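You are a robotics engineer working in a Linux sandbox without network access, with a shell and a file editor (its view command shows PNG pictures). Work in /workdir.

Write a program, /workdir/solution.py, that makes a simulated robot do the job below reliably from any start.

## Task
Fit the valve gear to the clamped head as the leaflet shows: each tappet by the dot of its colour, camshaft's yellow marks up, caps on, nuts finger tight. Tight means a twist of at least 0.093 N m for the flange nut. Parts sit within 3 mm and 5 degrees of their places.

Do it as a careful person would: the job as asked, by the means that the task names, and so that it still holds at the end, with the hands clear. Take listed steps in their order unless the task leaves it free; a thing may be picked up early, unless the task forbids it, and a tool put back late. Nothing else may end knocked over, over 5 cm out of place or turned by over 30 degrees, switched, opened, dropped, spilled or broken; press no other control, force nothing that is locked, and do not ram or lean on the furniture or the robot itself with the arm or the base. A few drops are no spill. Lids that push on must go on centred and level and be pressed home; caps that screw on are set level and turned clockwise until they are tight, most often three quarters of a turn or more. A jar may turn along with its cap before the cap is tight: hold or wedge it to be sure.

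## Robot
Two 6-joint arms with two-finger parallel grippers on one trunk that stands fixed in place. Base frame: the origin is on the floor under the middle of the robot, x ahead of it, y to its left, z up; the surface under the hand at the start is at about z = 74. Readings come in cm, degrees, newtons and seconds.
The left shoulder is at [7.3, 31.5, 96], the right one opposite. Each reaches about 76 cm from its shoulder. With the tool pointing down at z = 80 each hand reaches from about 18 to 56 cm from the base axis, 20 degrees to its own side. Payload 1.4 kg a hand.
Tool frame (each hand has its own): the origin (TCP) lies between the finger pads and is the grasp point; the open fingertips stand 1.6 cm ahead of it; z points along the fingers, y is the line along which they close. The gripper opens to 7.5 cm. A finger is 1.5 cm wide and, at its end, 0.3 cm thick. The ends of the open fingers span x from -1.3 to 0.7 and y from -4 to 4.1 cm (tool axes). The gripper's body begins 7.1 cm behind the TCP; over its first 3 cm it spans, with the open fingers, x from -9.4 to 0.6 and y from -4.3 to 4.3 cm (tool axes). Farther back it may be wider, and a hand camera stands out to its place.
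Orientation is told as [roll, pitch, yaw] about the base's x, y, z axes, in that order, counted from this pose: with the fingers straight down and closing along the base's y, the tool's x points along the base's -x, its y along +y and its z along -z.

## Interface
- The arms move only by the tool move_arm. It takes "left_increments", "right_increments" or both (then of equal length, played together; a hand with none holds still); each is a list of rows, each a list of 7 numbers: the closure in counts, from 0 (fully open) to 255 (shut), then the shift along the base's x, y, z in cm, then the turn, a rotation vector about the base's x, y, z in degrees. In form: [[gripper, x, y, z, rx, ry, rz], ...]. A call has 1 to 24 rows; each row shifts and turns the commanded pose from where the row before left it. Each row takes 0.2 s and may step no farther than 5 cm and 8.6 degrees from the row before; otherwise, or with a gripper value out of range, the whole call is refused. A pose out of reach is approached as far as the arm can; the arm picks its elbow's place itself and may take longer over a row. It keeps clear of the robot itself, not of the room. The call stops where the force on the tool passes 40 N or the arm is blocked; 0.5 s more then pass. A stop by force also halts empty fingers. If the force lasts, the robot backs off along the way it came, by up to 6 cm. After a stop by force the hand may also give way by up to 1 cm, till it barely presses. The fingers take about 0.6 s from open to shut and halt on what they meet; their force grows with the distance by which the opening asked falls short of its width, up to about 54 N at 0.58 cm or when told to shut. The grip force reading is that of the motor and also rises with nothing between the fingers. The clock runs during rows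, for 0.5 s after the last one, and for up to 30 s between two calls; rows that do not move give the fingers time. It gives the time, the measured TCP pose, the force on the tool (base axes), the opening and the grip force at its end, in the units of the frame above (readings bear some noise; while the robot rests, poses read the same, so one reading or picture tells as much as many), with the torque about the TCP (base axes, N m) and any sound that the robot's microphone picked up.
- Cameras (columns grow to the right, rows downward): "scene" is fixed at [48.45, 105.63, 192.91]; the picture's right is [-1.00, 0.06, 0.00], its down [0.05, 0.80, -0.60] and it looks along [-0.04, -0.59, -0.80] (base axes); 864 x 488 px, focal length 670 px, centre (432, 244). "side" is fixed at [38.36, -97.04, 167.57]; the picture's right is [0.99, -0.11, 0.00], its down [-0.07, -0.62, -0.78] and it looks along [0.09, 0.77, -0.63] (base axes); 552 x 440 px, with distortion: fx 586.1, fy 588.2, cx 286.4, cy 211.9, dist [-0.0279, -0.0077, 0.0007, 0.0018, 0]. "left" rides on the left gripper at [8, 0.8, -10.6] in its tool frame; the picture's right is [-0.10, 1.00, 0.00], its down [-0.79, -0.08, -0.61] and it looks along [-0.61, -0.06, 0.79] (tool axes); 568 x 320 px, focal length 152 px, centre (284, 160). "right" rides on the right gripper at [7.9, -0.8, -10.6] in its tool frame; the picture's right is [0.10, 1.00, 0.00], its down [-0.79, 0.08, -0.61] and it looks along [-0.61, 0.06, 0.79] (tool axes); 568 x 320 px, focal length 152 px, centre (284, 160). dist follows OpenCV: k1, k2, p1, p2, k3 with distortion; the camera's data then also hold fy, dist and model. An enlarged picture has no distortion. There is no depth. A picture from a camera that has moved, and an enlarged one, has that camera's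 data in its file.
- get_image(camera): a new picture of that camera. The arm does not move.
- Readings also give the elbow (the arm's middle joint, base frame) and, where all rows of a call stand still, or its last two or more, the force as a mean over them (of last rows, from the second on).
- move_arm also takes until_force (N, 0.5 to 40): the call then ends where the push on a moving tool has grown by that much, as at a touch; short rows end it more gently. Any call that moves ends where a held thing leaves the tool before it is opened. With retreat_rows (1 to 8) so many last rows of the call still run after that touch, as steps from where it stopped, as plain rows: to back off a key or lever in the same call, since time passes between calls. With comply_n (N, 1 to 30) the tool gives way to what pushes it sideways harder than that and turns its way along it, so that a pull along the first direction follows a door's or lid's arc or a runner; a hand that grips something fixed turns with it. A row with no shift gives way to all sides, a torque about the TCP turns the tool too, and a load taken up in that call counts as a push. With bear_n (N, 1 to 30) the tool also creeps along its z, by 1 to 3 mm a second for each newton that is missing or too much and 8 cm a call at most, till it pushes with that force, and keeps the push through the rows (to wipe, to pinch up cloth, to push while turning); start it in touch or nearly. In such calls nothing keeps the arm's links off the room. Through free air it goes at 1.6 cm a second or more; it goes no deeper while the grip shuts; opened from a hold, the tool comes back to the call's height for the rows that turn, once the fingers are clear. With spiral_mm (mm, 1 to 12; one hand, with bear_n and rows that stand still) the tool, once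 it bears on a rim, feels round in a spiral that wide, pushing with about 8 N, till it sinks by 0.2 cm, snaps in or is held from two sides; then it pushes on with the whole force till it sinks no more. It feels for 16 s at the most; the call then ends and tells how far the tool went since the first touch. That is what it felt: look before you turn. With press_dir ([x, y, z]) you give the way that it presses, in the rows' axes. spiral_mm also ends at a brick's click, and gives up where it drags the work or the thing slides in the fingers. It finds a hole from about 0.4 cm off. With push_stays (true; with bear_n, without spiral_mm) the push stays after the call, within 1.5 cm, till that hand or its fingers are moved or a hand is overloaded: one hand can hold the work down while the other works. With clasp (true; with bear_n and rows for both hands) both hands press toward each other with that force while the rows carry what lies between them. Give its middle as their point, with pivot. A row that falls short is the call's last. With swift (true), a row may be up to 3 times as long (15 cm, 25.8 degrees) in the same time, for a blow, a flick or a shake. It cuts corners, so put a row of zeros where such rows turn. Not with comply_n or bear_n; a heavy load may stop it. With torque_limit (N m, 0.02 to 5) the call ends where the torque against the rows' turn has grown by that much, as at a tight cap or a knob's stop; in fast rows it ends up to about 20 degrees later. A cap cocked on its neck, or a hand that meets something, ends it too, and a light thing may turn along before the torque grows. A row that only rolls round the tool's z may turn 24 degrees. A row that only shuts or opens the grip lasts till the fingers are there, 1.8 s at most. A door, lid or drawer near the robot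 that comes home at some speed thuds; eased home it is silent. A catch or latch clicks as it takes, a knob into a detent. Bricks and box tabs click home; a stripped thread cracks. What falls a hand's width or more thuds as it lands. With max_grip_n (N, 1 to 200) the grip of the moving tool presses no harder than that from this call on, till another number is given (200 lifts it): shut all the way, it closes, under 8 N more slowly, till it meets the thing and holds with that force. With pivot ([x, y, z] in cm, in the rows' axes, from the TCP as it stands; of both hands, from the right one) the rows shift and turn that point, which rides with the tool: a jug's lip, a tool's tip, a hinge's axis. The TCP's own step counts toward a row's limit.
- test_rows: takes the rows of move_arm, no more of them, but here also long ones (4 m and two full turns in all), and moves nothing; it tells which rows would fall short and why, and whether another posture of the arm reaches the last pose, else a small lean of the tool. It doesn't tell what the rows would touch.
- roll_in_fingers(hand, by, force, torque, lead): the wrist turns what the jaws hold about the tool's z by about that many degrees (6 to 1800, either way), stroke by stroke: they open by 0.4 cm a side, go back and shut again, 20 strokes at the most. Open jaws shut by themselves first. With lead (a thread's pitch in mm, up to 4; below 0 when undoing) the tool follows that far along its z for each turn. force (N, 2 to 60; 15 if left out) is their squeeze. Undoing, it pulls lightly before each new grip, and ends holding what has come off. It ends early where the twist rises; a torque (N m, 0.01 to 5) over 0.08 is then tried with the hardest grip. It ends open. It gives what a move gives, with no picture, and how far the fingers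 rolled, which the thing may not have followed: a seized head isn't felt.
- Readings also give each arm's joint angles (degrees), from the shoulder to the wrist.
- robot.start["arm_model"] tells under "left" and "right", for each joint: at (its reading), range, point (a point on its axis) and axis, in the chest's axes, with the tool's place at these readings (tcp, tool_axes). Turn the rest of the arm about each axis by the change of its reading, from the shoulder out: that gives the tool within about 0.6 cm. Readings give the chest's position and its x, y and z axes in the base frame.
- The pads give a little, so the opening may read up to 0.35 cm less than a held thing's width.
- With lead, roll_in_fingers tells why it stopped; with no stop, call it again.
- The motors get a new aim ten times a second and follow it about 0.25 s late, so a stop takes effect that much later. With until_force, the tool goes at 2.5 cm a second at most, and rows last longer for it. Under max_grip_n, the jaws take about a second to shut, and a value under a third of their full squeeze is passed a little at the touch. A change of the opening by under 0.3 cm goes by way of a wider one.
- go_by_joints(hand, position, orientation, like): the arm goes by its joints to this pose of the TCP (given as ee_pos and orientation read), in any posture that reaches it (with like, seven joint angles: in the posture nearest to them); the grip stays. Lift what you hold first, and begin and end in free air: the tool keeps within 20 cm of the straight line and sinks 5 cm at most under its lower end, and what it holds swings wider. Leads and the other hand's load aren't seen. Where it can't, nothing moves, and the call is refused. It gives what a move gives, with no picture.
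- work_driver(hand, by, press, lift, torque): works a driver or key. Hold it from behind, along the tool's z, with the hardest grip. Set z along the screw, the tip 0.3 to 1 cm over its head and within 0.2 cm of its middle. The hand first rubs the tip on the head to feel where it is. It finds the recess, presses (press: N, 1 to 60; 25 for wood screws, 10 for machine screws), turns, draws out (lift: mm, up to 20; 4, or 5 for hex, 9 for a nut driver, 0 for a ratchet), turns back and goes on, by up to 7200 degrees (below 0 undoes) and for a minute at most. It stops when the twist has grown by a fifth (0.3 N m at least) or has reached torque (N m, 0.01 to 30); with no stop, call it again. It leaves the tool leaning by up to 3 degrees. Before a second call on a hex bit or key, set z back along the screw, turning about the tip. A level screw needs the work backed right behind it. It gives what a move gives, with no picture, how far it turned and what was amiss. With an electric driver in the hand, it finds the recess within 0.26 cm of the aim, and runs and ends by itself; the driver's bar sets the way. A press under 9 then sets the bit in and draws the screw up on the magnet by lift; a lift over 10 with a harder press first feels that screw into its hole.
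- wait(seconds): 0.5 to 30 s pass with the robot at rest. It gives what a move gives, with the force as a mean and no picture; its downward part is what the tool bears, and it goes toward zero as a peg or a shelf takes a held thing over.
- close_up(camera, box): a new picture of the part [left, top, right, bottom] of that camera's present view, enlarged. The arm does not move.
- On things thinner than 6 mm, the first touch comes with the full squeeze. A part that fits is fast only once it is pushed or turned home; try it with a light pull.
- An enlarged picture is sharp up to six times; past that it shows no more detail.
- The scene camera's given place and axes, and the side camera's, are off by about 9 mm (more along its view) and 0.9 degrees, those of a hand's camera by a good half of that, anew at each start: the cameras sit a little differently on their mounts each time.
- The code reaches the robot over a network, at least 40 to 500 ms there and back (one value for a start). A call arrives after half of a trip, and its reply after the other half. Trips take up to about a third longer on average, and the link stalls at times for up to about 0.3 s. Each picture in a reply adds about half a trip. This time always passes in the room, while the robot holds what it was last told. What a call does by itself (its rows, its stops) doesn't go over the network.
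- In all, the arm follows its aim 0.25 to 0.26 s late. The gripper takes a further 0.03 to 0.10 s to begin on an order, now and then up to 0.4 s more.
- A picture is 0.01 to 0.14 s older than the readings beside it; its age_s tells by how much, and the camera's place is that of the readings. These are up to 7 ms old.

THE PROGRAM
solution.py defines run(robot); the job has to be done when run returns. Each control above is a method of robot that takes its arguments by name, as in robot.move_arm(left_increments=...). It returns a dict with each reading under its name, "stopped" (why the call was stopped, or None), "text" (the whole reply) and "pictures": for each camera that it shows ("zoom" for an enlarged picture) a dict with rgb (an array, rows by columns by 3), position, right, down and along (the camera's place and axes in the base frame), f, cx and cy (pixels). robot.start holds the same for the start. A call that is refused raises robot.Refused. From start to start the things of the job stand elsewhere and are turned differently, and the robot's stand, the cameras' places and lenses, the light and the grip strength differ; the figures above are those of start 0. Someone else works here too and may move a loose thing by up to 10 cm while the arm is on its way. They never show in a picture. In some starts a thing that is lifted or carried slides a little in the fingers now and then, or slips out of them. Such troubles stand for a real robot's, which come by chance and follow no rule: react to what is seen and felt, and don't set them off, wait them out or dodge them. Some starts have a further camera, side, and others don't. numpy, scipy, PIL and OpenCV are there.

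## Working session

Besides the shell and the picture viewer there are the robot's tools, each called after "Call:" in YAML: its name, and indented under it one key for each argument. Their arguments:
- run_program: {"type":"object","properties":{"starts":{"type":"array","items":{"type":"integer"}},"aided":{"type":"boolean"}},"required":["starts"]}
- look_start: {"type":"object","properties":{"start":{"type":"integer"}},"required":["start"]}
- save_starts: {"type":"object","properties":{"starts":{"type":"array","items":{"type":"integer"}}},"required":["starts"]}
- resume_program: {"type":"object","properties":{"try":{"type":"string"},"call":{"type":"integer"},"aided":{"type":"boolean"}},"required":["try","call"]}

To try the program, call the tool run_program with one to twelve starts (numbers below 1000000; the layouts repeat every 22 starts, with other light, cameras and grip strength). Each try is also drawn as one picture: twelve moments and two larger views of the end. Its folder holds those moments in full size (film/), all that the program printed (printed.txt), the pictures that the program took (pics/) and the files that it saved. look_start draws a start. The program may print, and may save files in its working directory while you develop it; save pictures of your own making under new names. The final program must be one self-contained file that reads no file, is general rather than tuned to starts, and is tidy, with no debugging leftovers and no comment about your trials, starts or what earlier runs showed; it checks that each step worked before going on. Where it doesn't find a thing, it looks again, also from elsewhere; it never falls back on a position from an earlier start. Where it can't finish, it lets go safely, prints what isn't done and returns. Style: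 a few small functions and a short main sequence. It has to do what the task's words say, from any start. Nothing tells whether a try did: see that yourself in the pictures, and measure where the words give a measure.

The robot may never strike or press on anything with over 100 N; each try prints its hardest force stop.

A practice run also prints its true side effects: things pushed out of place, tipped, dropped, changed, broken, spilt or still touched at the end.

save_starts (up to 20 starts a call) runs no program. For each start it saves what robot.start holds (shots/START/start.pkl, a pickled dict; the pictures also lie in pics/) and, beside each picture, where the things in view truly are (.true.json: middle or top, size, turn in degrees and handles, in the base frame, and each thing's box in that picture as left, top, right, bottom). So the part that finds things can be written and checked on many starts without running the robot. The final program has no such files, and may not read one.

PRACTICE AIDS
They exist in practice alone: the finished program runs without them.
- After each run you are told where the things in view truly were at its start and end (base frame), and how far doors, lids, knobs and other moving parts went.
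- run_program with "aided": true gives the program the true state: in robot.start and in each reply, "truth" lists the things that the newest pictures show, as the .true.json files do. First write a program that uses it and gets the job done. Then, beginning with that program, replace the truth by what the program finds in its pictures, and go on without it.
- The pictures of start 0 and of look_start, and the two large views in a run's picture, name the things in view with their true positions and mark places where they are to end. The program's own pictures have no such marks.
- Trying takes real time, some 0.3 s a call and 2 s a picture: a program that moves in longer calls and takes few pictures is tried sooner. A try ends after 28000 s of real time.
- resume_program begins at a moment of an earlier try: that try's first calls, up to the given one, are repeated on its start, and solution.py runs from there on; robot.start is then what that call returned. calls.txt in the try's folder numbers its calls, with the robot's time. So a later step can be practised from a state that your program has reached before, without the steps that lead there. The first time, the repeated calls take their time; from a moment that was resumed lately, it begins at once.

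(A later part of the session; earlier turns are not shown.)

View /workdir/runs/042_start33/film.png

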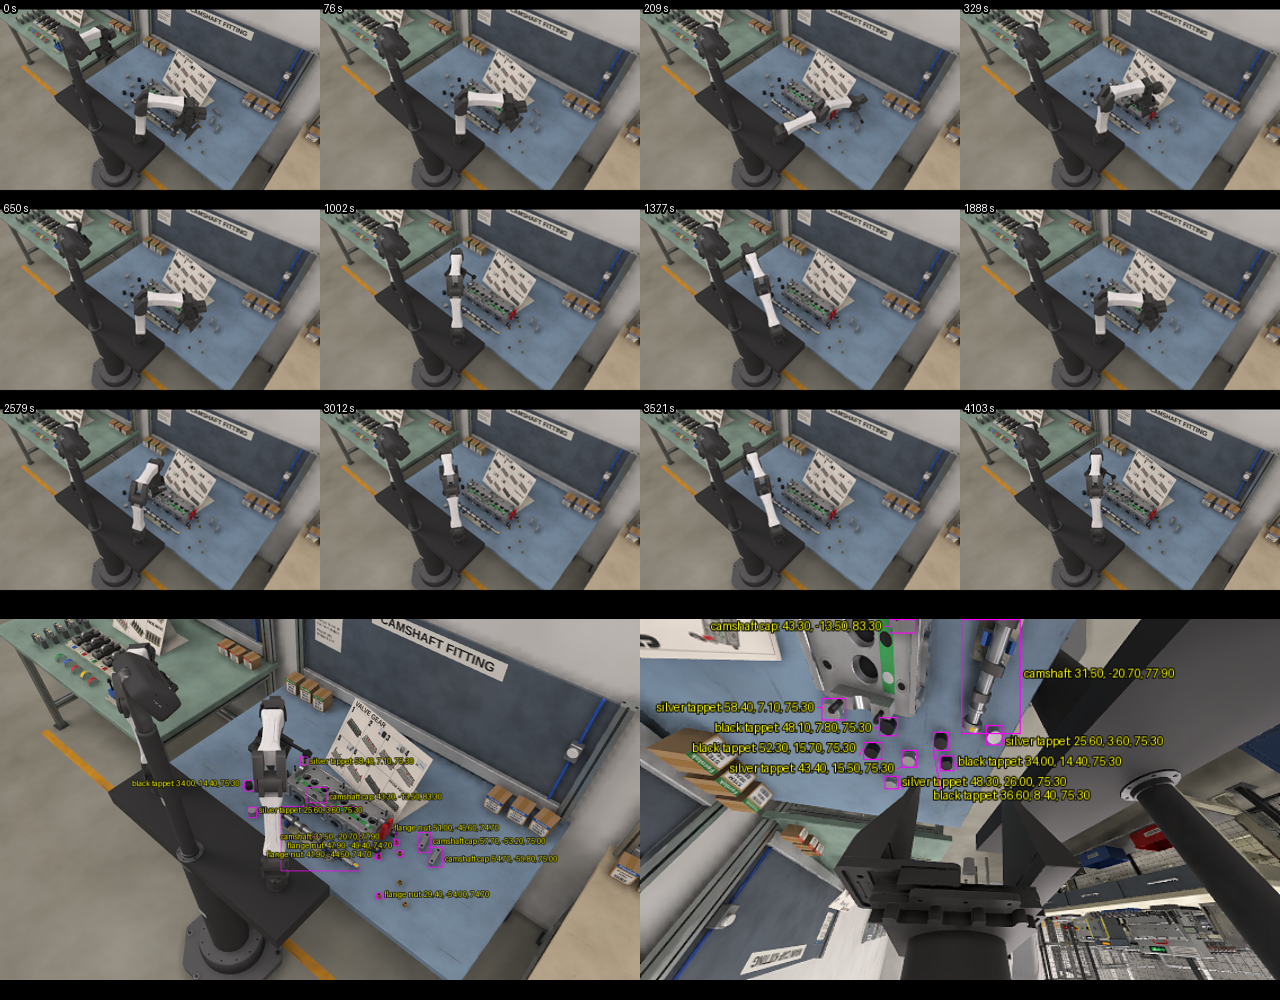

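```bash
cd /workdir; python3 mont.py tmp/m.png 2 1 runs/042_start33/keep/0096_measure.jpg runs/042_start33/keep/0100_measure.jpg runs/042_start33/keep/0102_measure.jpg runs/042_start33/keep/0146_measure.jpg; for s in 11 143; do grep -v identify runs/042_start$s/log.txt | cut -c1-200| head -40; done; cat src/c_shapes.py
```

```text
53 79s set up [ 49.   -20.85  74.  ] [ 12.37   0.87   0.     0.     0.   -11.46] ['s', 'b', 'b', 's', 's', 'b', 'b', 's']
91 85s survey cam(-16.9,0.0) nut(2.5,-25.7) nut(-0.5,-29.4) nut(-6.6,-24.6) bla(-11.9,28.4) bla(-14.4,34.4) sil(-22.9,23.7) cap(6.2,-39.8) bla(-0.4,27.8) sil(-5.1,35.5) sil(9.9,27.1) sil(-0.1,46.0) bl
91 85s SEAT cap at x = 0, y = 0
91 85s  PICK right cap lie 0 [ 18.33 -31.47  -0.     0.     0.    77.57] loose lean 27 [ -16.   82.   29.   43.  -13. -107.]
94 170s   measure True [ 0.28 -0.66  0.06  0.    0.    0.39] 0.71 lie 0 rival 0.72
94 170s   picked RAISED [3.23]
94 170s ## cap at x = 0, y = 0: it stood differently from how it had seemed
95 174s  PICK right cap lie 0 [ 19.04 -31.34   0.06   0.     0.    77.96] loose lean 25 [ -17.   84.   24.   47.   -8. -113.]
98 200s   measure True [-0.32  0.06  0.25  0.    0.   -0.42] 0.76 lie 0 rival 0.76
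100 204s   measure True [-0.03 -0.06  0.07  0.    0.   -0.13] 0.72 lie 0 rival 0.00
106 214s   glide  6 [-0.08 -0.05 -0.03]
108 217s   picked  [1.7]
108 217s  PUT [ -2. -37.   0.   0.   0.   0.]
114 230s   glide  5 [ 0.05 -0.07  0.05]
116 234s   let go at [ -1.85 -37.04   0.49  -0.17  -0.23  -0.03] 1.7 [0.24, -0.29, 0.05]
119 239s   put 
119 239s  PICK right cap lie 0 [ -1.9  -37.03   0.     0.     0.     0.  ] firm lean 20 [-37.  48.  86.  27.  12. -36.]
122 243s   measure True [ 0.17  0.53  0.17  0.    0.   16.93] 0.74 lie 0 rival 0.74
124 247s   measure True [-0.03  0.01  0.02  0.    0.    0.18] 0.80 lie 0 rival 0.00
132 260s   glide  8 [-0.01 -0.06  0.05]
134 264s   picked  [1.73]
134 264s  FIT 0 [14. 26. 97. 36. -4. 13.]
137 271s   bearings deck [-0.02 -0.01  0.1 ]
138 271s   refit  [-0.08 -0.    0.   -0.04 -0.01 -0.43] 0.80 0.80 open [1.73]
141 277s   glide  3 [-0.07 -0.04  0.03]
142 277s   bearings deck [-0.   -0.02 -0.03]
143 277s   refit  [-0.02  0.    0.02  0.23 -0.02 -0.07] 0.78 0.78 open [1.73]
146 283s   glide  3 [-0.02 -0.05 -0.06]
148 288s   sunk (array([ 0.03,  0.03,  0.06, -0.02, -0.19,  0.28]), 'F', array([ 0.1,  0. , -0.3]))
148 288s   sunk (array([ 0.03,  0.03,  0.06, -0.02, -0.19,  0.28]), 'F', array([ 0.1,  0. , -0.3]))
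148 288s   let go at [ 0.03  0.03 11.06 -0.02 -0.19  0.28] 1.73 [0.0, 0.03, 0.03]
154 297s   bearings deck [-0.04  0.17  0.03]
164 313s   glide  10 [-0.   -0.05  0.03]
168 321s   felt 0.0
169 321s   bearings deck [ 0.01 -0.08 -0.05]
170 321s   seen [ 0.02  0.05  0.03 -0.06  0.07  0.41] 0.63
170 321s   fitted 
170 321s DONE cap at x = 0, y = 0 real 613 cpu 102
170 321s ## True
170 321s end real 613 cpu 102
53 80s set up [ 48.45 -20.32  74.  ] [ 12.47   0.82   0.     0.    -0.   -11.12] ['s', 'b', 'b', 's', 's', 'b', 'b', 's']
89 86s survey cam(-16.9,-0.0) nut(-10.3,-36.5) nut(-6.6,-24.6) nut(-19.1,-34.1) bla(-0.4,27.8) bla(-11.9,28.4) sil(-22.9,23.6) nut(-0.5,-29.5) nut(-15.9,-42.6) bla(3.8,35.6) sil(-0.1,46.0) sil(-5.1,35
89 86s SEAT cap at x = 0, y = 0
89 86s  PICK right cap lie 0 [ 18.36 -31.52  -0.04   0.     0.    77.59] loose lean 43 [-23.  80.  30.  41.  35. -74.]
92 169s   measure True [ 0.56 -0.57  0.4   0.    0.    0.1 ] 0.68 lie 0 rival 0.68
94 173s   measure True [-0.08 -0.12  0.1   0.    0.   -0.06] 0.63 lie 0 rival 0.00
110 200s   glide  16 [-0.16  0.15 -0.12]
112 204s   picked  [1.72]
112 204s  PUT [ -2. -37.   0.   0.   0.   0.]
118 216s   glide  5 [ 0.03  0.09 -0.02]
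120 219s   let go at [ -2.05 -37.18   0.36  -0.26   0.11  -0.18] 1.72 [0.14, 0.15, 0.04]
123 224s   put 
123 224s  PICK right cap lie 0 [ -2.04 -37.26   0.     0.     0.     0.  ] firm lean 15 [-35.  54.  75.  37.   9. -35.]
126 228s   measure True [ -0.76   1.02   0.12   0.     0.   -22.66] 0.73 lie 0 rival 0.72
128 233s   measure True [0.01 0.18 0.06 0.   0.   0.24] 0.81 lie 0 rival 0.00
131 239s   glide  3 [-0.09 -0.01 -0.07]
133 242s   picked  [1.72]
133 242s  FIT 0 [13. 33. 85. 46. -3. 12.]
136 250s   bearings deck [ 0.05 -0.01  0.03]
137 250s   refit  [-0.   -0.    0.06  0.04 -0.24 -0.12] 0.77 0.77 open [1.72]
140 256s   glide  3 [0.   0.   0.05]
141 256s   bearings deck [-0.    0.03  0.03]
142 256s   refit  [-0.01  0.    0.02  0.16 -0.16  0.  ] 0.73 0.73 open [1.72]
144 261s   glide  2 [ 0.04  0.01 -0.  ]
146 266s   sunk (array([-0.  ,  0.1 ,  0.16, -0.12, -0.11,  0.23]), 'F', array([ 0.2, -0.3, -0.7]))
146 266s   sunk (array([-0.  ,  0.1 ,  0.16, -0.12, -0.11,  0.23]), 'F', array([ 0.2, -0.3, -0.7]))
146 266s   let go at [-0.    0.1  11.16 -0.12 -0.11  0.23] 1.72 [0.0, -0.01, 0.01]
152 275s   bearings deck [-0.03  0.15  0.03]
157 284s   glide  5 [ 0.01 -0.07 -0.03]
161 292s   felt -0.0
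162 292s   bearings deck [-0.01 -0.07 -0.03]
163 292s   seen [-0.03  0.04  0.01 -0.06  0.17  0.43] 0.68
163 292s   fitted 
163 292s DONE cap at x = 0, y = 0 real 542 cpu 74
163 292s ## True
163 292s end real 542 cpu 74
# ---------------------------------------------------------------- shapes

class Shape:
    """Convex pieces, and lines drawn on them as (points, the way they face). Points are spread along all edges,
    but not within a hollow of the given radius round the y axis."""

    def __init__(self, pieces, lines=(), spacing=0.2, hollow=0.0):
        hulls = [ConvexHull(piece) for piece in pieces]
        self.pieces = [(hull.points[hull.vertices], np.unique(hull.equations.round(4), axis=0)) for hull in hulls]
        edges = [(a, b, facing, facing) for line, facing in lines for a, b in zip(line, line[1:])]
        for hull in hulls:
            for i, k in np.argwhere(hull.neighbors > np.arange(hull.nsimplex)[:, None]):
                faces = hull.equations[[i, hull.neighbors[i, k]], :3]
                if faces[0] @ faces[1] < 0.9999:
                    edges.append((*hull.points[np.delete(hull.simplices[i], k)], *faces))
        edges = np.array(edges, float)
        counts = np.maximum(np.round(norm(edges[:, 1] - edges[:, 0], axis=1) / spacing), 1).astype(int)
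        edges = np.repeat(edges, counts, axis=0)
        steps = (edges[:, 1] - edges[:, 0]) / np.repeat(counts, counts)[:, None]
        points = edges[:, 0] + steps * np.concatenate([np.arange(n) + 0.5 for n in counts])[:, None]
        solid = norm(points[:, ::2], axis=1) >= hollow
        self.steps, self.points, self.faces = steps[solid], points[solid], edges[solid, 2:]
        bends = angle_between(self.faces[:, 0], self.faces[:, 1])
        self.drawn, self.sharp = bends < 0.1, (bends > 25) | (bends < 0.1)

    def box(self, frame, margin):
        """The corners of a box round the shape at this frame."""
        return carry(frame, block(*np.c_[self.points.min(0) - margin, self.points.max(0) + margin]))

    def hides(self, frame, eye, points, swell):
        """Which points lie behind this shape, grown by swell, as seen from the eye."""
        eye, points = carry(inv(frame), eye), carry(inv(frame), points)
        hidden = np.zeros(len(points), bool)
        for _, planes in self.pieces:
            slopes = (points - eye) @ planes[:, :3].T + 1e-9
            crossings = (swell - eye @ planes[:, :3].T - planes[:, 3]) / slopes
            enters = np.where(slopes < 0, crossings, 0).max(1)
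            hidden |= enters < np.where(slopes > 0, crossings, 1).min(1, initial=1)
        return hidden


def block(xs, ys, zs):
    return combinations(xs, ys, zs)


def ring(radius, centre=(0, 0, 0), sides=40):
    """A level polygon round a circle, with its first corner repeated at the end."""
    angles = np.linspace(0, 2 * np.pi, sides + 1)
    return np.c_[np.cos(angles), np.sin(angles), 0 * angles] * radius / np.cos(np.pi / sides) + centre


def lathed(*profile, centre=(0, 0), sides=40):
    """An upright round piece from pairs of radius and height."""
    return np.vstack([ring(radius, (*centre, z), sides)[1:] for radius, z in profile])


def along_y(piece):
    return piece @ turn(-90 * X).T


FINGER_PROFILE = np.array([(1.6, -0.75, 0.29), (-1.1, -3.4, 0.76), (-2.4, -4.8, 1.3), (-3.5, -6.8, 1.76),
                           (-4.6, -9.4, 2.8), (-7.0, -9.4, 2.8)])  # z, back edge, thickness
TIP, FINGER_FRONT = 1.6, 0.6
FINGERTIP = block((FINGER_PROFILE[0, 1], FINGER_FRONT), [0], [TIP])
PALM = block((-9.4, 0.6), (-4.5, 4.5), (-6, -10))


@lru_cache
def hand_shape(opening):
    rungs = [block((back, FINGER_FRONT), (opening / 2, opening / 2 + thickness), [z])
             for z, back, thickness in FINGER_PROFILE]
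    pieces = [np.vstack(rungs[a:b]) * (1, side, 1) for a, b in ((0, 2), (1, 4), (3, 6)) for side in (-1, 1)]
    return Shape(pieces + [PALM], spacing=9)


def finger_outline(opening):
    """The edges of the fingers that the hand's camera sees against the background."""
    lines = [[(FINGER_FRONT, thickness, z) for z, _, thickness in FINGER_PROFILE[[0, 1, 3]]]]
    lines += [[(FINGER_FRONT, 0.03, TIP), (FINGER_FRONT, 0.17, TIP)]]
    lines += [[(-1.1, 0.01, 1.24), (-3.4, 0.1, -1.64)]] * (opening > 3.5)
    return Shape([], [((line + Y * opening / 2) * (1, side, 1), X - Z) for line in lines for side in (-1, 1)])


TAPPET = Shape([lathed((1.5, 0), (1.55, 0.05), (1.55, 0.87)), lathed((1.5, 0.87), (1.5, 1.15)),
                lathed((1.55, 1.15), (1.55, 2.55), (1.5, 2.6))], [(ring(1.35), -Z)])
ARCH = [(ring(1.2, sides=24)[:13] @ turn(90 * X).T + 0.9 * side * Y, side * Y) for side in (-1, 1)]
ARCH += 3 * [(block([x], (-0.9, 0.9), [0]), -Z) for x in (-1.2, 1.2)]  # thrice, as these tell best which side is up
CAP = Shape([block((-3.8, 3.8), (-0.9, 0.9), (0, 2))],
            ARCH + [(ring(0.45, (x, 0, z), 16), (z - 1) * Z) for x in (-STUD_X, STUD_X) for z in (0, 2)], hollow=1.19)
NUT = Shape([lathed((0.85, 0), (0.85, 0.18), sides=24), lathed((0.65, 0.2), (0.65, 1.34), sides=6)],
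            [(ring(0.425, 1.34 * Z, 16), Z), (ring(0.425, sides=16), -Z)], spacing=0.15)

LOBES = [along_y(np.vstack([lathed((1.58, y - 0.65), (1.58, y + 0.65), sides=24),
                            lathed((0.95, y - 0.65), (0.95, y + 0.65), centre=(0, -1.33), sides=16)])) @ turn(nose * Y).T
         for y, nose in zip(BORES, (135, -135, -45, -135, 135, 45, -45, 45))]
YELLOW_MARKS = [block((-0.45, 0.45), (-23.2, -21.45), [1.1]), block((-0.4, 0.4), (20.9, 21.85), [2.1])]
CAMSHAFT = Shape(LOBES + [along_y(lathed(*profile, sides=24)) for profile in (
    ((1.19, -21.3), (1.19, 20.45)), ((1.69, 18.03), (1.69, 18.28), (1.4, 18.5)), ((1.6, 20.45), (2.08, 20.9), (2.08, 21.85)))]
    + [block((-0.55, 0.55), (-23.35, -21.3), (-1.1, 1.1))], [(mark[[0, 1, 3, 2, 0]], Z) for mark in YELLOW_MARKS], spacing=0.4)
REST_MIDDLE, REST_PLATE, ON_REST = -17 * X, 0.5, 3.95
REST = Shape([block((-2.9, 2.9), (-12, 12), (0, REST_PLATE))]
             + [block((-2.4, 2.4), np.array([8.6, 10]) * end, (0, 4.6)) for end in (-1, 1)]
             + [block((-2.5, 2.5), np.array([10, 11.7]) * end, (0, 1.1)) for end in (-1, 1)], spacing=9)
SHEET = block((0, 0.4), (-20.7, 20.7), (0, 30)) @ turn(30 * Y).T + 0.4 * Z
LEAFLET = Shape([SHEET], spacing=1)
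LEAFLET_STAND = Shape([SHEET, block((0, 19.7), (-20.7, 20.7), (0, 0.4)),
                       np.vstack([block((0, 19), (-14.5, 14.5), [0]), block([13], (-14.5, 14.5), [22])])], spacing=99)
TRUNK = Shape([block((-8, 17), (-44, 44), (80, 87))] + [lathed((5.5, 87), (5.5, 101), centre=shoulder[:2], sides=8)
                                                        for shoulder in SHOULDERS.values()], spacing=99)

POSTS = [block(xs, (-0.9, 0.9), (DECK - BEARING, 0)) for xs in ((-3.8, -1.2), (1.2, 3.8))]
SADDLE = block((-1.2, 1.2), (-0.9, 0.9), (DECK - BEARING, -1.2))
STUDS, STUD_ENDS = ([lathed((0.4, low), (0.4, STUD_TOP - BEARING - 0.1), (0.3, STUD_TOP - BEARING), centre=(x, 0), sides=12)
                     for x in (-STUD_X, STUD_X)] for low in (0, 2))
PEDESTAL, CAPPED = Shape(POSTS + STUDS), Shape([CAP.pieces[0][0]] + STUD_ENDS)
HEAD = Shape([block((-7.3, 7.3), (-21, 21), (0, DECK)), block((-7.9, 7.9), (-19, 19), (0, DECK - 1)),
              block((-2.3, 2.3), (-23, -21), (4, DECK + 4.1))]
             + [block((x - 1.2, x + 1.2), (-23.6, 23.6), (0, 1.6)) for x in (-4.8, 4.8)]
             + [block((x - 0.45, x + 0.45), (-20, 20), (DECK, DECK + 0.5)) for x in (-6.6, 6.6)]
             + [piece + (0, y, BEARING) for y in PEDESTALS for piece in POSTS + [SADDLE] + STUDS], spacing=9)


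# ---------------------------------------------------------------- fitting a shape to a picture

def edges_seen(view, shape, frame):
    """The shape's edges as the view shows them: points, the ways across them, and their lengths in the picture."""
    rays = unit(shape.points - carry(inv(frame), view.eye))
    front = (rays[:, None] * shape.faces).sum(-1) < -0.25 * shape.drawn[:, None]
    seen = np.flatnonzero(np.where(shape.sharp, front.any(1), front[:, 0] != front[:, 1]))
    points = carry(frame, shape.points[seen])
    shown = view.shows(points) & ~shape.hides(frame, view.eye, points, -0.02)
    across = np.cross(rays[seen], shape.steps[seen])[shown] @ frame[:3, :3].T
    return points[shown], unit(across), norm(across, axis=1)


def strength(change):
    """How much a change of colour looks like an edge, from 0 to 1."""
    squared = (change ** 2).sum(-1)
    return squared / (squared + 0.12 ** 2)


def search_shape(sights, frame, steps, cell, pivot):
    """The step about the pivot that lays the shape best on the pictures' edges. A sight is a view and a shape."""
    scores = np.zeros(len(steps))
    for view, shape in sights:
        points, across, lengths = (part[::2] for part in edges_seen(view, shape, frame))
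        if len(points):
            image = view.softened(0.5 * cell, points)
            moves = pivot @ frame_of(steps) @ inv(pivot)
            inner, outer = (view.colours(view.project(carry(moves, points + way * cell * across)), image)
                            for way in (-0.7, 0.7))
            scores = scores + np.sqrt(norm(inner - outer, axis=-1)) @ lengths
    return steps[np.argmax(scores)]


def edges_near(view, shape, frame, offsets):
    """For each edge point that the view shows, how strong an edge lies at each of these offsets across it."""
    points, across, lengths = edges_seen(view, shape, frame)
    if not len(points):
        return points, across, lengths, np.zeros((0, len(offsets)))
    image = view.softened(offsets[1] - offsets[0], points)
    width = max(offsets[1] - offsets[0], view.pixel_at(points)) * 1.5
    inner, outer = (view.colours(view.project(points[:, None] + across[:, None] * (offsets + way)[:, None]), image)
                    for way in (-width, width))
    found = strength(inner - outer)
    crests = (found > np.roll(found, 1, 1)) & (found >= np.roll(found, -1, 1))
    crests[:, [0, -1]] = False
    return points, across, lengths, found * crests


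def fit_shape(sights, guess, slack, pivot=None, steps=None, cell=0.12):
    """Fits a shape to pictures. slack tells how far it may shift and turn in the pivot's axes; steps are tried first.

    Returns its frame and the share of its edges that the pictures bear out.
    """
    pivot = guess if pivot is None else pivot
    step = np.zeros(6) if steps is None else search_shape(sights, guess, steps, cell, pivot)
    stiffness = 1 / np.maximum(slack, 1e-4) ** 2
    finest = max(0.02, 0.7 * min(view.pixel_at(guess[:3, 3]) for view, _ in sights))
    for blur in np.geomspace(max(cell, finest), finest, 4):
        anchor, offsets = pivot @ frame_of(step), np.linspace(-3.5, 3.5, 41) * blur
        points, across, lengths, found = map(np.concatenate, zip(
            *(edges_near(view, shape, anchor @ inv(pivot) @ guess, offsets) for view, shape in sights)))
        if len(points) < 8:
            return guess, 0.0
        across = across @ anchor[:3, :3]
        effects = np.c_[across, np.radians(np.cross(carry(inv(anchor), points), across))]
        change = np.zeros(6)
        for _ in range(8):
            votes = found * np.exp(-0.5 * ((offsets - (effects @ change)[:, None]) / blur) ** 2)
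            votes *= (lengths / (votes.sum(1) + 0.15) / blur ** 2)[:, None]
            change = np.linalg.solve(effects.T * votes.sum(1) @ effects + np.diag(stiffness),
                                     effects.T @ votes @ offsets - stiffness * step)
        step = step_of(frame_of(step) @ frame_of(change))
    borne_out = (found * (np.abs(offsets - (effects @ change)[:, None]) < 2 * blur)).max(1)
    return pivot @ frame_of(step) @ inv(pivot) @ guess, borne_out @ lengths / lengths.sum()
```

View /workdir/tmp/m.png

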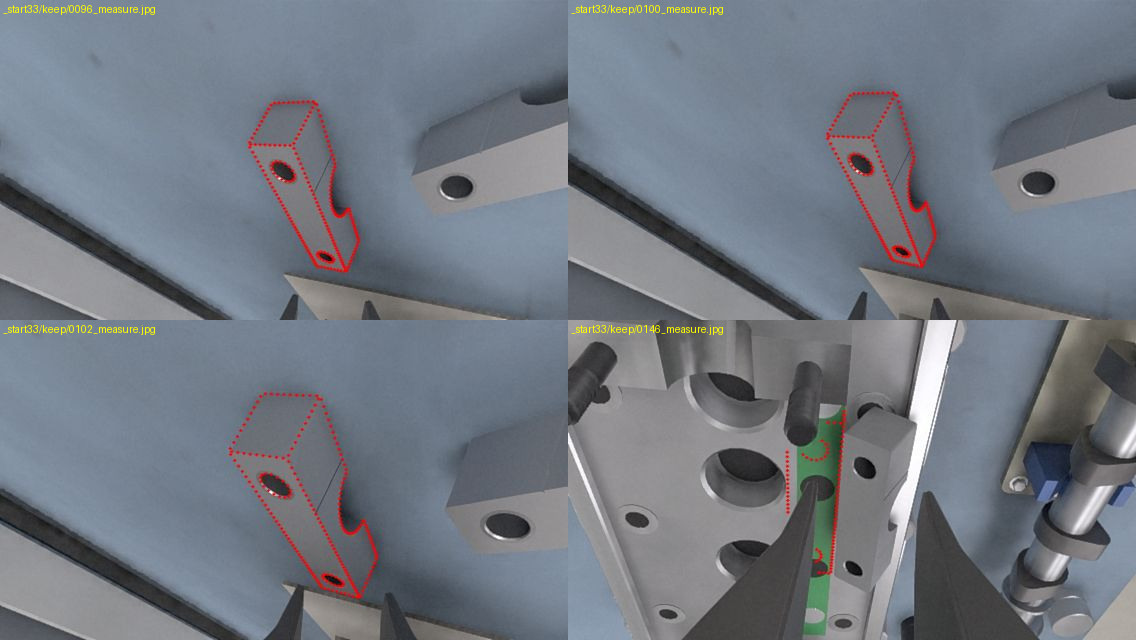

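```bash
cd /workdir; grep -v identify runs/042_start3/log.txt | cut -c1-200| head -20;  grep -v identify runs/042_start14/log.txt | cut -c1-200| head -24
```

```text
53 70s set up [ 44.36 -26.61  74.  ] [17.24  6.91  0.    0.   -0.   -3.46] ['s', 'b', 'b', 's', 's', 'b', 'b', 's']
103 134s survey cam(-16.9,0.1) nut(-10.7,-34.8) sil(-23.4,14.6) bla(-15.0,33.3) bla(-8.1,24.5) nut(-23.2,-34.3) nut(-15.7,-42.8) nut(-5.0,-37.2) cap(9.9,-32.0) sil(-21.3,35.0) bla(-0.1,25.8) sil(10.2,
103 134s SEAT camshaft at x = 0, y = 0
103 134s  PICK right camshaft lie 0 [-16.95   0.05   4.06   0.3    0.58  -0.14] firm lean 10 [ 15.   6. 146.  27.  10. -72.]
107 142s   measure True [-0.05  0.08 -0.24  0.13 -3.92  0.07] 0.70 lie 0 rival 0.00
109 144s   measure True [ 0.02 -0.07  0.01 -0.29 -0.16  0.09] 0.77 lie 0 rival 0.00
112 149s   glide  3 [-0.03  0.05  0.08]
114 152s   picked  [2.37]
114 152s  FIT 0 [  8.  28.  96.  55.  10. -79.]
115 155s DROP at 9 of 17 [-4.14  0.36 16.54 -0.74 -1.56  0.02] team 1
117 156s   fitted RAISED
117 156s ## camshaft at x = 0, y = 0: dropped
119 161s survey nut(-10.7,-34.8) sil(-23.4,14.6) bla(-15.0,33.3) bla(-8.1,24.5) nut(-23.2,-34.3) nut(-15.7,-42.8) nut(-5.0,-37.2) cap(9.9,-32.0) sil(-21.3,35.0) bla(-0.1,25.8) sil(10.2,16.3) sil(3.3,3
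119 161s  PICK left camshaft lie 0 [-11.81   0.24   2.27   1.95 134.85   2.31] loose lean 27 [-70.  71.  41.  36.   4.  25.]
123 175s   measure True [-0.12 -0.38 -0.28 -0.12  0.47 -0.33] 0.73 lie 0 rival 0.00
125 177s   measure True [-0.06  0.07  0.13 -0.24  1.49 -0.12] 0.70 lie 0 rival 0.00
139 198s   glide  14 [-0.15  0.16 -0.01]
141 202s !! stopped in row 8 (left hand): the arm was blocked; the commanded pose is now the measured one ['stopped in row 8 (left hand): the arm was blocked; the commanded pose is now the measured on
141 202s   picked  [2.27]
141 202s  PUT [-17.     0.     3.95   0.   135.     0.  ]
51 72s set up [47.34  5.17 74.  ] [12.47  0.83  0.    0.   -0.   -7.66] ['s', 'b', 'b', 's', 's', 'b', 'b', 's']
118 164s survey cam(-22.3,-1.2) nut(-20.6,-26.3) nut(-14.4,-24.4) nut(-9.1,-24.4) nut(-2.7,-23.9) nut(-15.1,-39.1) nut(-0.8,-37.1) cap(2.8,-31.4) sil(-4.2,37.0) sil(2.0,35.1) bla(10.6,33.6) sil(8.6,27
118 164s SEAT camshaft at x = 0, y = 0
118 164s  PICK right camshaft lie 0 [-22.25  -1.23   2.19   0.73   0.86 178.83] loose lean 20 [ 66.  31. 116.  12.  -6. -24.]
123 182s   measure True [ 0.02 -0.25 -0.32 -0.08  1.6  -0.08] 0.79 lie 0 rival 0.00
125 184s   measure True [-0.   -0.02  0.03 -0.01  0.8  -0.03] 0.74 lie 0 rival 0.00
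128 188s   glide  3 [-0.09 -0.06  0.01]
130 192s   picked  [2.35]
130 192s  PUT [-23. -25.   2.   0.   0.   0.]
131 197s DROP at 20 of 41 [-21.73 -15.16  18.56  14.2  -10.29  81.46] team 1
133 199s   put RAISED
133 199s ## camshaft at x = 0, y = 0: dropped
215 406s survey nut(-20.6,-26.3) nut(-14.4,-24.4) nut(-9.1,-24.4) nut(-2.7,-23.9) nut(-15.1,-39.1) nut(-0.8,-37.1) cap(2.8,-31.4) sil(-4.2,37.0) sil(2.0,35.1) bla(10.6,33.6) sil(8.6,27.3) cap(20.6,-31
215 406s ## camshaft at x = 0, y = 0: none was found
297 613s survey nut(-20.6,-26.3) nut(-14.4,-24.4) nut(-9.1,-24.4) nut(-2.7,-23.9) nut(-15.1,-39.1) nut(-0.8,-37.1) cap(2.8,-31.4) sil(-4.2,37.0) sil(2.0,35.1) bla(10.6,33.6) sil(8.6,27.3) cap(20.6,-31
297 613s ## camshaft at x = 0, y = 0: none was found
379 820s survey nut(-20.6,-26.3) nut(-14.4,-24.4) nut(-9.1,-24.4) nut(-2.7,-23.9) nut(-15.1,-39.1) nut(-0.8,-37.1) cap(2.8,-31.4) sil(-4.2,37.0) sil(2.0,35.1) bla(10.6,33.6) sil(8.6,27.3) cap(20.6,-31
379 820s ## camshaft at x = 0, y = 0: none was found
461 1026s survey nut(-20.6,-26.3) nut(-14.4,-24.4) nut(-9.1,-24.4) nut(-2.7,-23.9) nut(-15.1,-39.1) nut(-0.8,-37.1) cap(2.8,-31.4) sil(-4.2,37.0) sil(2.0,35.1) bla(10.6,33.6) sil(8.6,27.3) cap(20.6,-3
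461 1026s ## camshaft at x = 0, y = 0: none was found
543 1234s survey nut(-20.6,-26.3) nut(-14.4,-24.4) nut(-9.1,-24.4) nut(-2.7,-23.9) nut(-15.1,-39.1) nut(-0.8,-37.1) cap(2.8,-31.4) sil(-4.2,37.0) sil(2.0,35.1) bla(10.6,33.6) sil(8.6,27.3) cap(20.6,-3
543 1234s ## camshaft at x = 0, y = 0: none was found
625 1443s survey nut(-20.6,-26.3) nut(-14.4,-24.4) nut(-9.1,-24.4) nut(-2.7,-23.9) nut(-15.1,-39.1) nut(-0.8,-37.1) cap(2.8,-31.4) sil(-4.2,37.0) sil(2.0,35.1) bla(10.6,33.6) sil(8.6,27.3) cap(20.6,-3
625 1443s ## camshaft at x = 0, y = 0: none was found
```

View /workdir/runs/042_start3/film.png

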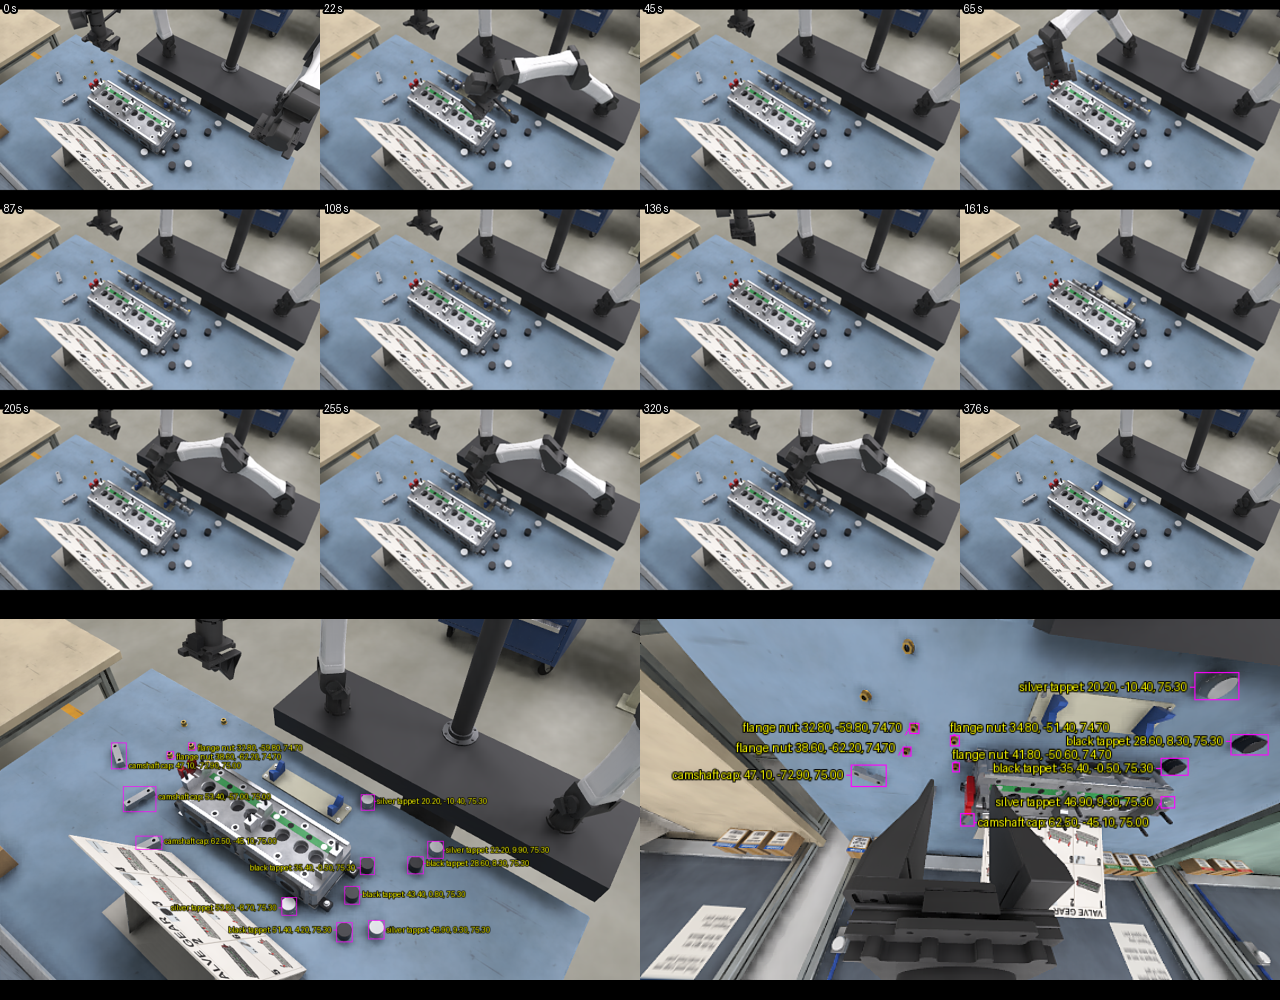

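```bash
cd /workdir; sed -n 138,148p runs/042_start3/calls.txt | cut -c1-260; grep -n "!!" runs/042_start3/log.txt | head -4 | cut -c1-900; cat src/b_kin.py; grep -h "PICK.*camshaft\|FIT.*" runs/041_start*/log.txt | grep -A1 camshaft | cut -c1-170 | head -60
```

```text
138 196.4 s move_arm
139 197.9 s move_arm
140 198.9 s move_arm
141 201.6 s move_arm
142 204.7 s move_arm
143 207.2 s move_arm
144 212.4 s move_arm
145 214.9 s move_arm
146 220.2 s move_arm
147 222.7 s move_arm
148 228.8 s move_arm
19:141 202s !! stopped in row 8 (left hand): the arm was blocked; the commanded pose is now the measured one ['stopped in row 8 (left hand): the arm was blocked; the commanded pose is now the measured one']
22:142 205s !! stopped in row 9 (left hand): the arm was blocked; the commanded pose is now the measured one ['stopped in row 9 (left hand): the arm was blocked; the commanded pose is now the measured one']
25:143 207s !! stopped in row 7 (left hand): the arm was blocked; the commanded pose is now the measured one ['stopped in row 7 (left hand): the arm was blocked; the commanded pose is now the measured one']
27:144 212s !! stopped in row 7 (left hand): the arm was blocked; the commanded pose is now the measured one ['stopped in row 7 (left hand): the arm was blocked; the commanded pose is now the measured one']
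# ---------------------------------------------------------------- the arms' geometry

DOWN = np.diag([-1.0, 1.0, -1.0, 1.0])
SHOULDERS = {"left": np.array([6.0, 30.0, 96.0]), "right": np.array([6.0, -30.0, 96.0])}
UPPER_ARM, FOREARM, ELBOW_BEND, WRIST, HAND, CRANK = 26.4, 25.22, 13.77, 7.4, 16.63, 4.4
JOINT_AXES = np.array([Z, Y, Y, Y, -X, Z])
JOINT_STEPS = np.array([0 * X, 2 * X, UPPER_ARM * Z, FOREARM * Z, WRIST * Z, 0 * Z])
JOINT_ZEROS = np.array([0, 0, -ELBOW_BEND, ELBOW_BEND, 0, 0])
JOINT_RANGE = np.array([[-100, -45, 22, -85, -82, -115], [100, 112, 160, 85, 82, 115]])
HAND_MIDDLE = (-CRANK, 0, 4 - HAND)
STIFFNESS = np.radians([8000, 8000, 8000, 1000, 1000, 1000])  # N cm a degree


def joints_for(tools):
    """Joint angles for tool frames given from the shoulder. Out of reach, the elbow comes out straight."""
    along, across = tools[..., :3, 2], tools[..., :3, 0]
    wrist = tools[..., :3, 3] - HAND * along - CRANK * across
    swing = np.arctan2(wrist[..., 1], wrist[..., 0])
    out = np.stack([np.cos(swing), np.sin(swing), 0 * swing], -1)
    aside = np.cross(Z, out)
    pitch = np.arctan2((along * out).sum(-1), along[..., 2]) % (2 * np.pi)
    r = (wrist * out).sum(-1) - WRIST * np.sin(pitch) - 2
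    h = wrist[..., 2] - WRIST * np.cos(pitch)
    bend = np.arccos(np.clip((r ** 2 + h ** 2 - UPPER_ARM ** 2 - FOREARM ** 2) / (2 * UPPER_ARM * FOREARM), -1, 1))
    lift = np.arctan2(r, h) - np.arctan2(FOREARM * np.sin(bend), UPPER_ARM + FOREARM * np.cos(bend))
    elbow = bend + np.radians(ELBOW_BEND)
    unrolled = np.cross(aside, np.sin(pitch)[..., None] * out + np.cos(pitch)[..., None] * Z)
    roll = np.arctan2((across * np.cross(along, unrolled)).sum(-1), (across * unrolled).sum(-1))
    lean = np.arcsin(np.clip((along * aside).sum(-1), -1, 1))
    return np.degrees(np.stack([swing, lift, elbow, pitch - lift - elbow, lean, roll], -1))


def unstretched(joints):
    """The joints with a nearly straight elbow, which is hard to steer, bent to the end of its range."""
    return joints + np.maximum(JOINT_RANGE[0, 2] - joints[..., 2:3], 0) * (0, -0.49, 1, -0.51, 0, 0)


def links(joints):
    """The frames of the six joints and of the tool, from the shoulder."""
    steps = pose(JOINT_STEPS, turn(JOINT_AXES * (joints + JOINT_ZEROS)[..., None]))
    frames = [steps[..., 0, :, :]]
    for i in range(1, 6):
        frames.append(frames[-1] @ steps[..., i, :, :])
    return frames + [frames[-1] @ pose([CRANK, 0, HAND])]


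def torques(joints, point, force):
    """The torques on the joints, in N cm, of a force at this point of the tool frame."""
    frames = links(joints)
    place = (frames[-1] @ [*point, 1])[..., :3]
    return np.stack([np.cross(frame[..., :3, :3] @ axis, place - frame[..., :3, 3]) @ force
                     for frame, axis in zip(frames, JOINT_AXES)], -1)


520 812s  PICK left camshaft lie 0 [-16.99   0.1    3.84  -0.12   0.43   0.01] firm lean 10 [-30.  25. 119.  28.  -6.  62.]
531 828s  FIT 0 [-20.  53.  52.  68.  -7.  72.]
--
508 800s  PICK right camshaft lie 0 [-17.02  -0.01   3.97  -0.21   0.85   0.14] firm lean 10 [ 58.  30. 110.  29.   6. -32.]
521 824s  FIT 0 [ 40.  48.  62.  60.   8. -50.]
--
460 737s  PICK left camshaft lie 0 [-17.    -0.01   3.93   0.11  -0.14  -0.06] loose lean 21 [-54.  31. 111.  35. -24.  36.]
101 127s  FIT 0 [-11.  31.  98.  41.  -0.   2.]
--
466 684s  PICK right camshaft lie 0 [-17.08   0.07   3.87  -0.1    0.83   0.02] firm lean 10 [ 14.   7. 146.  27.  10. -72.]
481 707s  FIT 0 [  8.  29.  95.  56.  10. -79.]
--
507 753s  PICK right camshaft lie 0 [-25.07   4.72   2.12  -4.53 -91.43  -4.55] loose lean 22 [ 68.  42.  97.  18. -11. -22.]
530 800s  PICK right camshaft lie 0 [-17.32  -0.09   3.95   0.   -60.     0.  ] loose lean 33 [ 60.  36. 110.   1. -16. -40.]
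550 835s  PICK left camshaft lie 0 [-17.26  -0.     3.95   0.   -15.     0.  ] firm lean 41 [-36.  19. 154. -31.  13.  60.]
550 835s  PICK right camshaft lie 0 [-17.26  -0.     3.95   0.   -15.     0.  ] firm lean 40 [ 61.  34. 120.  -5. -31. -40.]
577 880s  FIT 0 [ 39.  51.  63.  40. -11. -56.]
--
513 904s  PICK left camshaft lie 0 [-16.94   0.07   4.08   0.32   0.54  -0.17] firm lean 10 [-52.  24. 120.  28.  -7.  38.]
526 928s  FIT 0 [-35.  42.  72.  59.  -8.  55.]
--
494 742s  PICK left camshaft lie 0 [-17.01   0.3    3.64   0.11   0.73  -0.02] firm lean 26 [-40.  19. 138.  -4.   6.  53.]
494 742s  PICK right camshaft lie 0 [-17.01   0.3    3.64   0.11   0.73  -0.02] firm lean 25 [ 48.  31. 118.  13. -14. -47.]
513 768s  PICK left camshaft lie 0 [-17.06   0.04   3.9    0.12  -0.3    0.2 ] firm lean 27 [-41.  18. 138.  -5.   7.  52.]
513 768s  PICK right camshaft lie 0 [-17.06   0.04   3.9    0.12  -0.3    0.2 ] firm lean 25 [ 49.  33. 114.  18. -19. -45.]
531 792s  PICK left camshaft lie 0 [-17.05   0.01   3.97   0.34  -1.62   0.28] firm lean 30 [-39.  16. 143. -11.   3.  55.]
531 792s  PICK right camshaft lie 0 [-17.05   0.01   3.97   0.34  -1.62   0.28] firm lean 27 [ 50.  33. 115.  16. -20. -45.]
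552 822s  PICK left camshaft lie 0 [-17.02   0.01   3.93  -0.    -3.39   0.1 ] firm lean 34 [-37.  15. 148. -19.  -2.  57.]
552 822s  PICK right camshaft lie 0 [-17.02   0.01   3.93  -0.    -3.39   0.1 ] firm lean 30 [ 34.  19. 142.  -7.  -7. -62.]
576 858s  FIT 0 [ 21.  36.  91.  29.   0. -73.]
--
540 877s  PICK left camshaft lie 0 [-17.    -0.01   3.98  -0.3    1.31   0.17] firm lean 24 [ -20.   15.  146.   -2.    7. -108.]
540 877s  PICK right camshaft lie 0 [-17.    -0.01   3.98  -0.3    1.31   0.17] firm lean 24 [ 44.  24. 128.   7. -14. -49.]
561 914s  FIT 0 [ 30.  40.  84.  32. -10. -63.]
--
564 888s  PICK right camshaft lie 0 [-17.11  -0.02   3.66   0.06   0.33   0.01] firm lean 20 [ 49.  29. 113.  19.  13. -34.]
579 914s  FIT 0 [ 34.  52.  55.  59.  16. -49.]
--
490 724s  PICK left camshaft lie 0 [-16.78   0.27   3.67   0.11  -0.33   0.11] firm lean 10 [-58.  29. 113.  26.  -5.  29.]
502 741s  FIT 0 [-40.  47.  63.  59.  -7.  46.]
--
579 972s  PICK left camshaft lie 0 [-17.     0.03   3.93  -0.25   0.53  -0.05] firm lean 31 [-29.  26. 128.  -2.  -6.  62.]
579 972s  PICK right camshaft lie 0 [-17.     0.03   3.93  -0.25   0.53  -0.05] firm lean 25 [ 32.  26. 126.   4. -10. -60.]
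599 1008s  FIT 0 [ 21.  45.  75.  35.  -5. -71.]
--
475 800s  PICK right camshaft lie 0 [-16.95  -0.02   3.82  -0.12   0.74  -0.07] firm lean 10 [ 23.  16. 133.  26.  10. -67.]
489 827s  FIT 0 [ 14.  39.  79.  58.  11. -76.]
```

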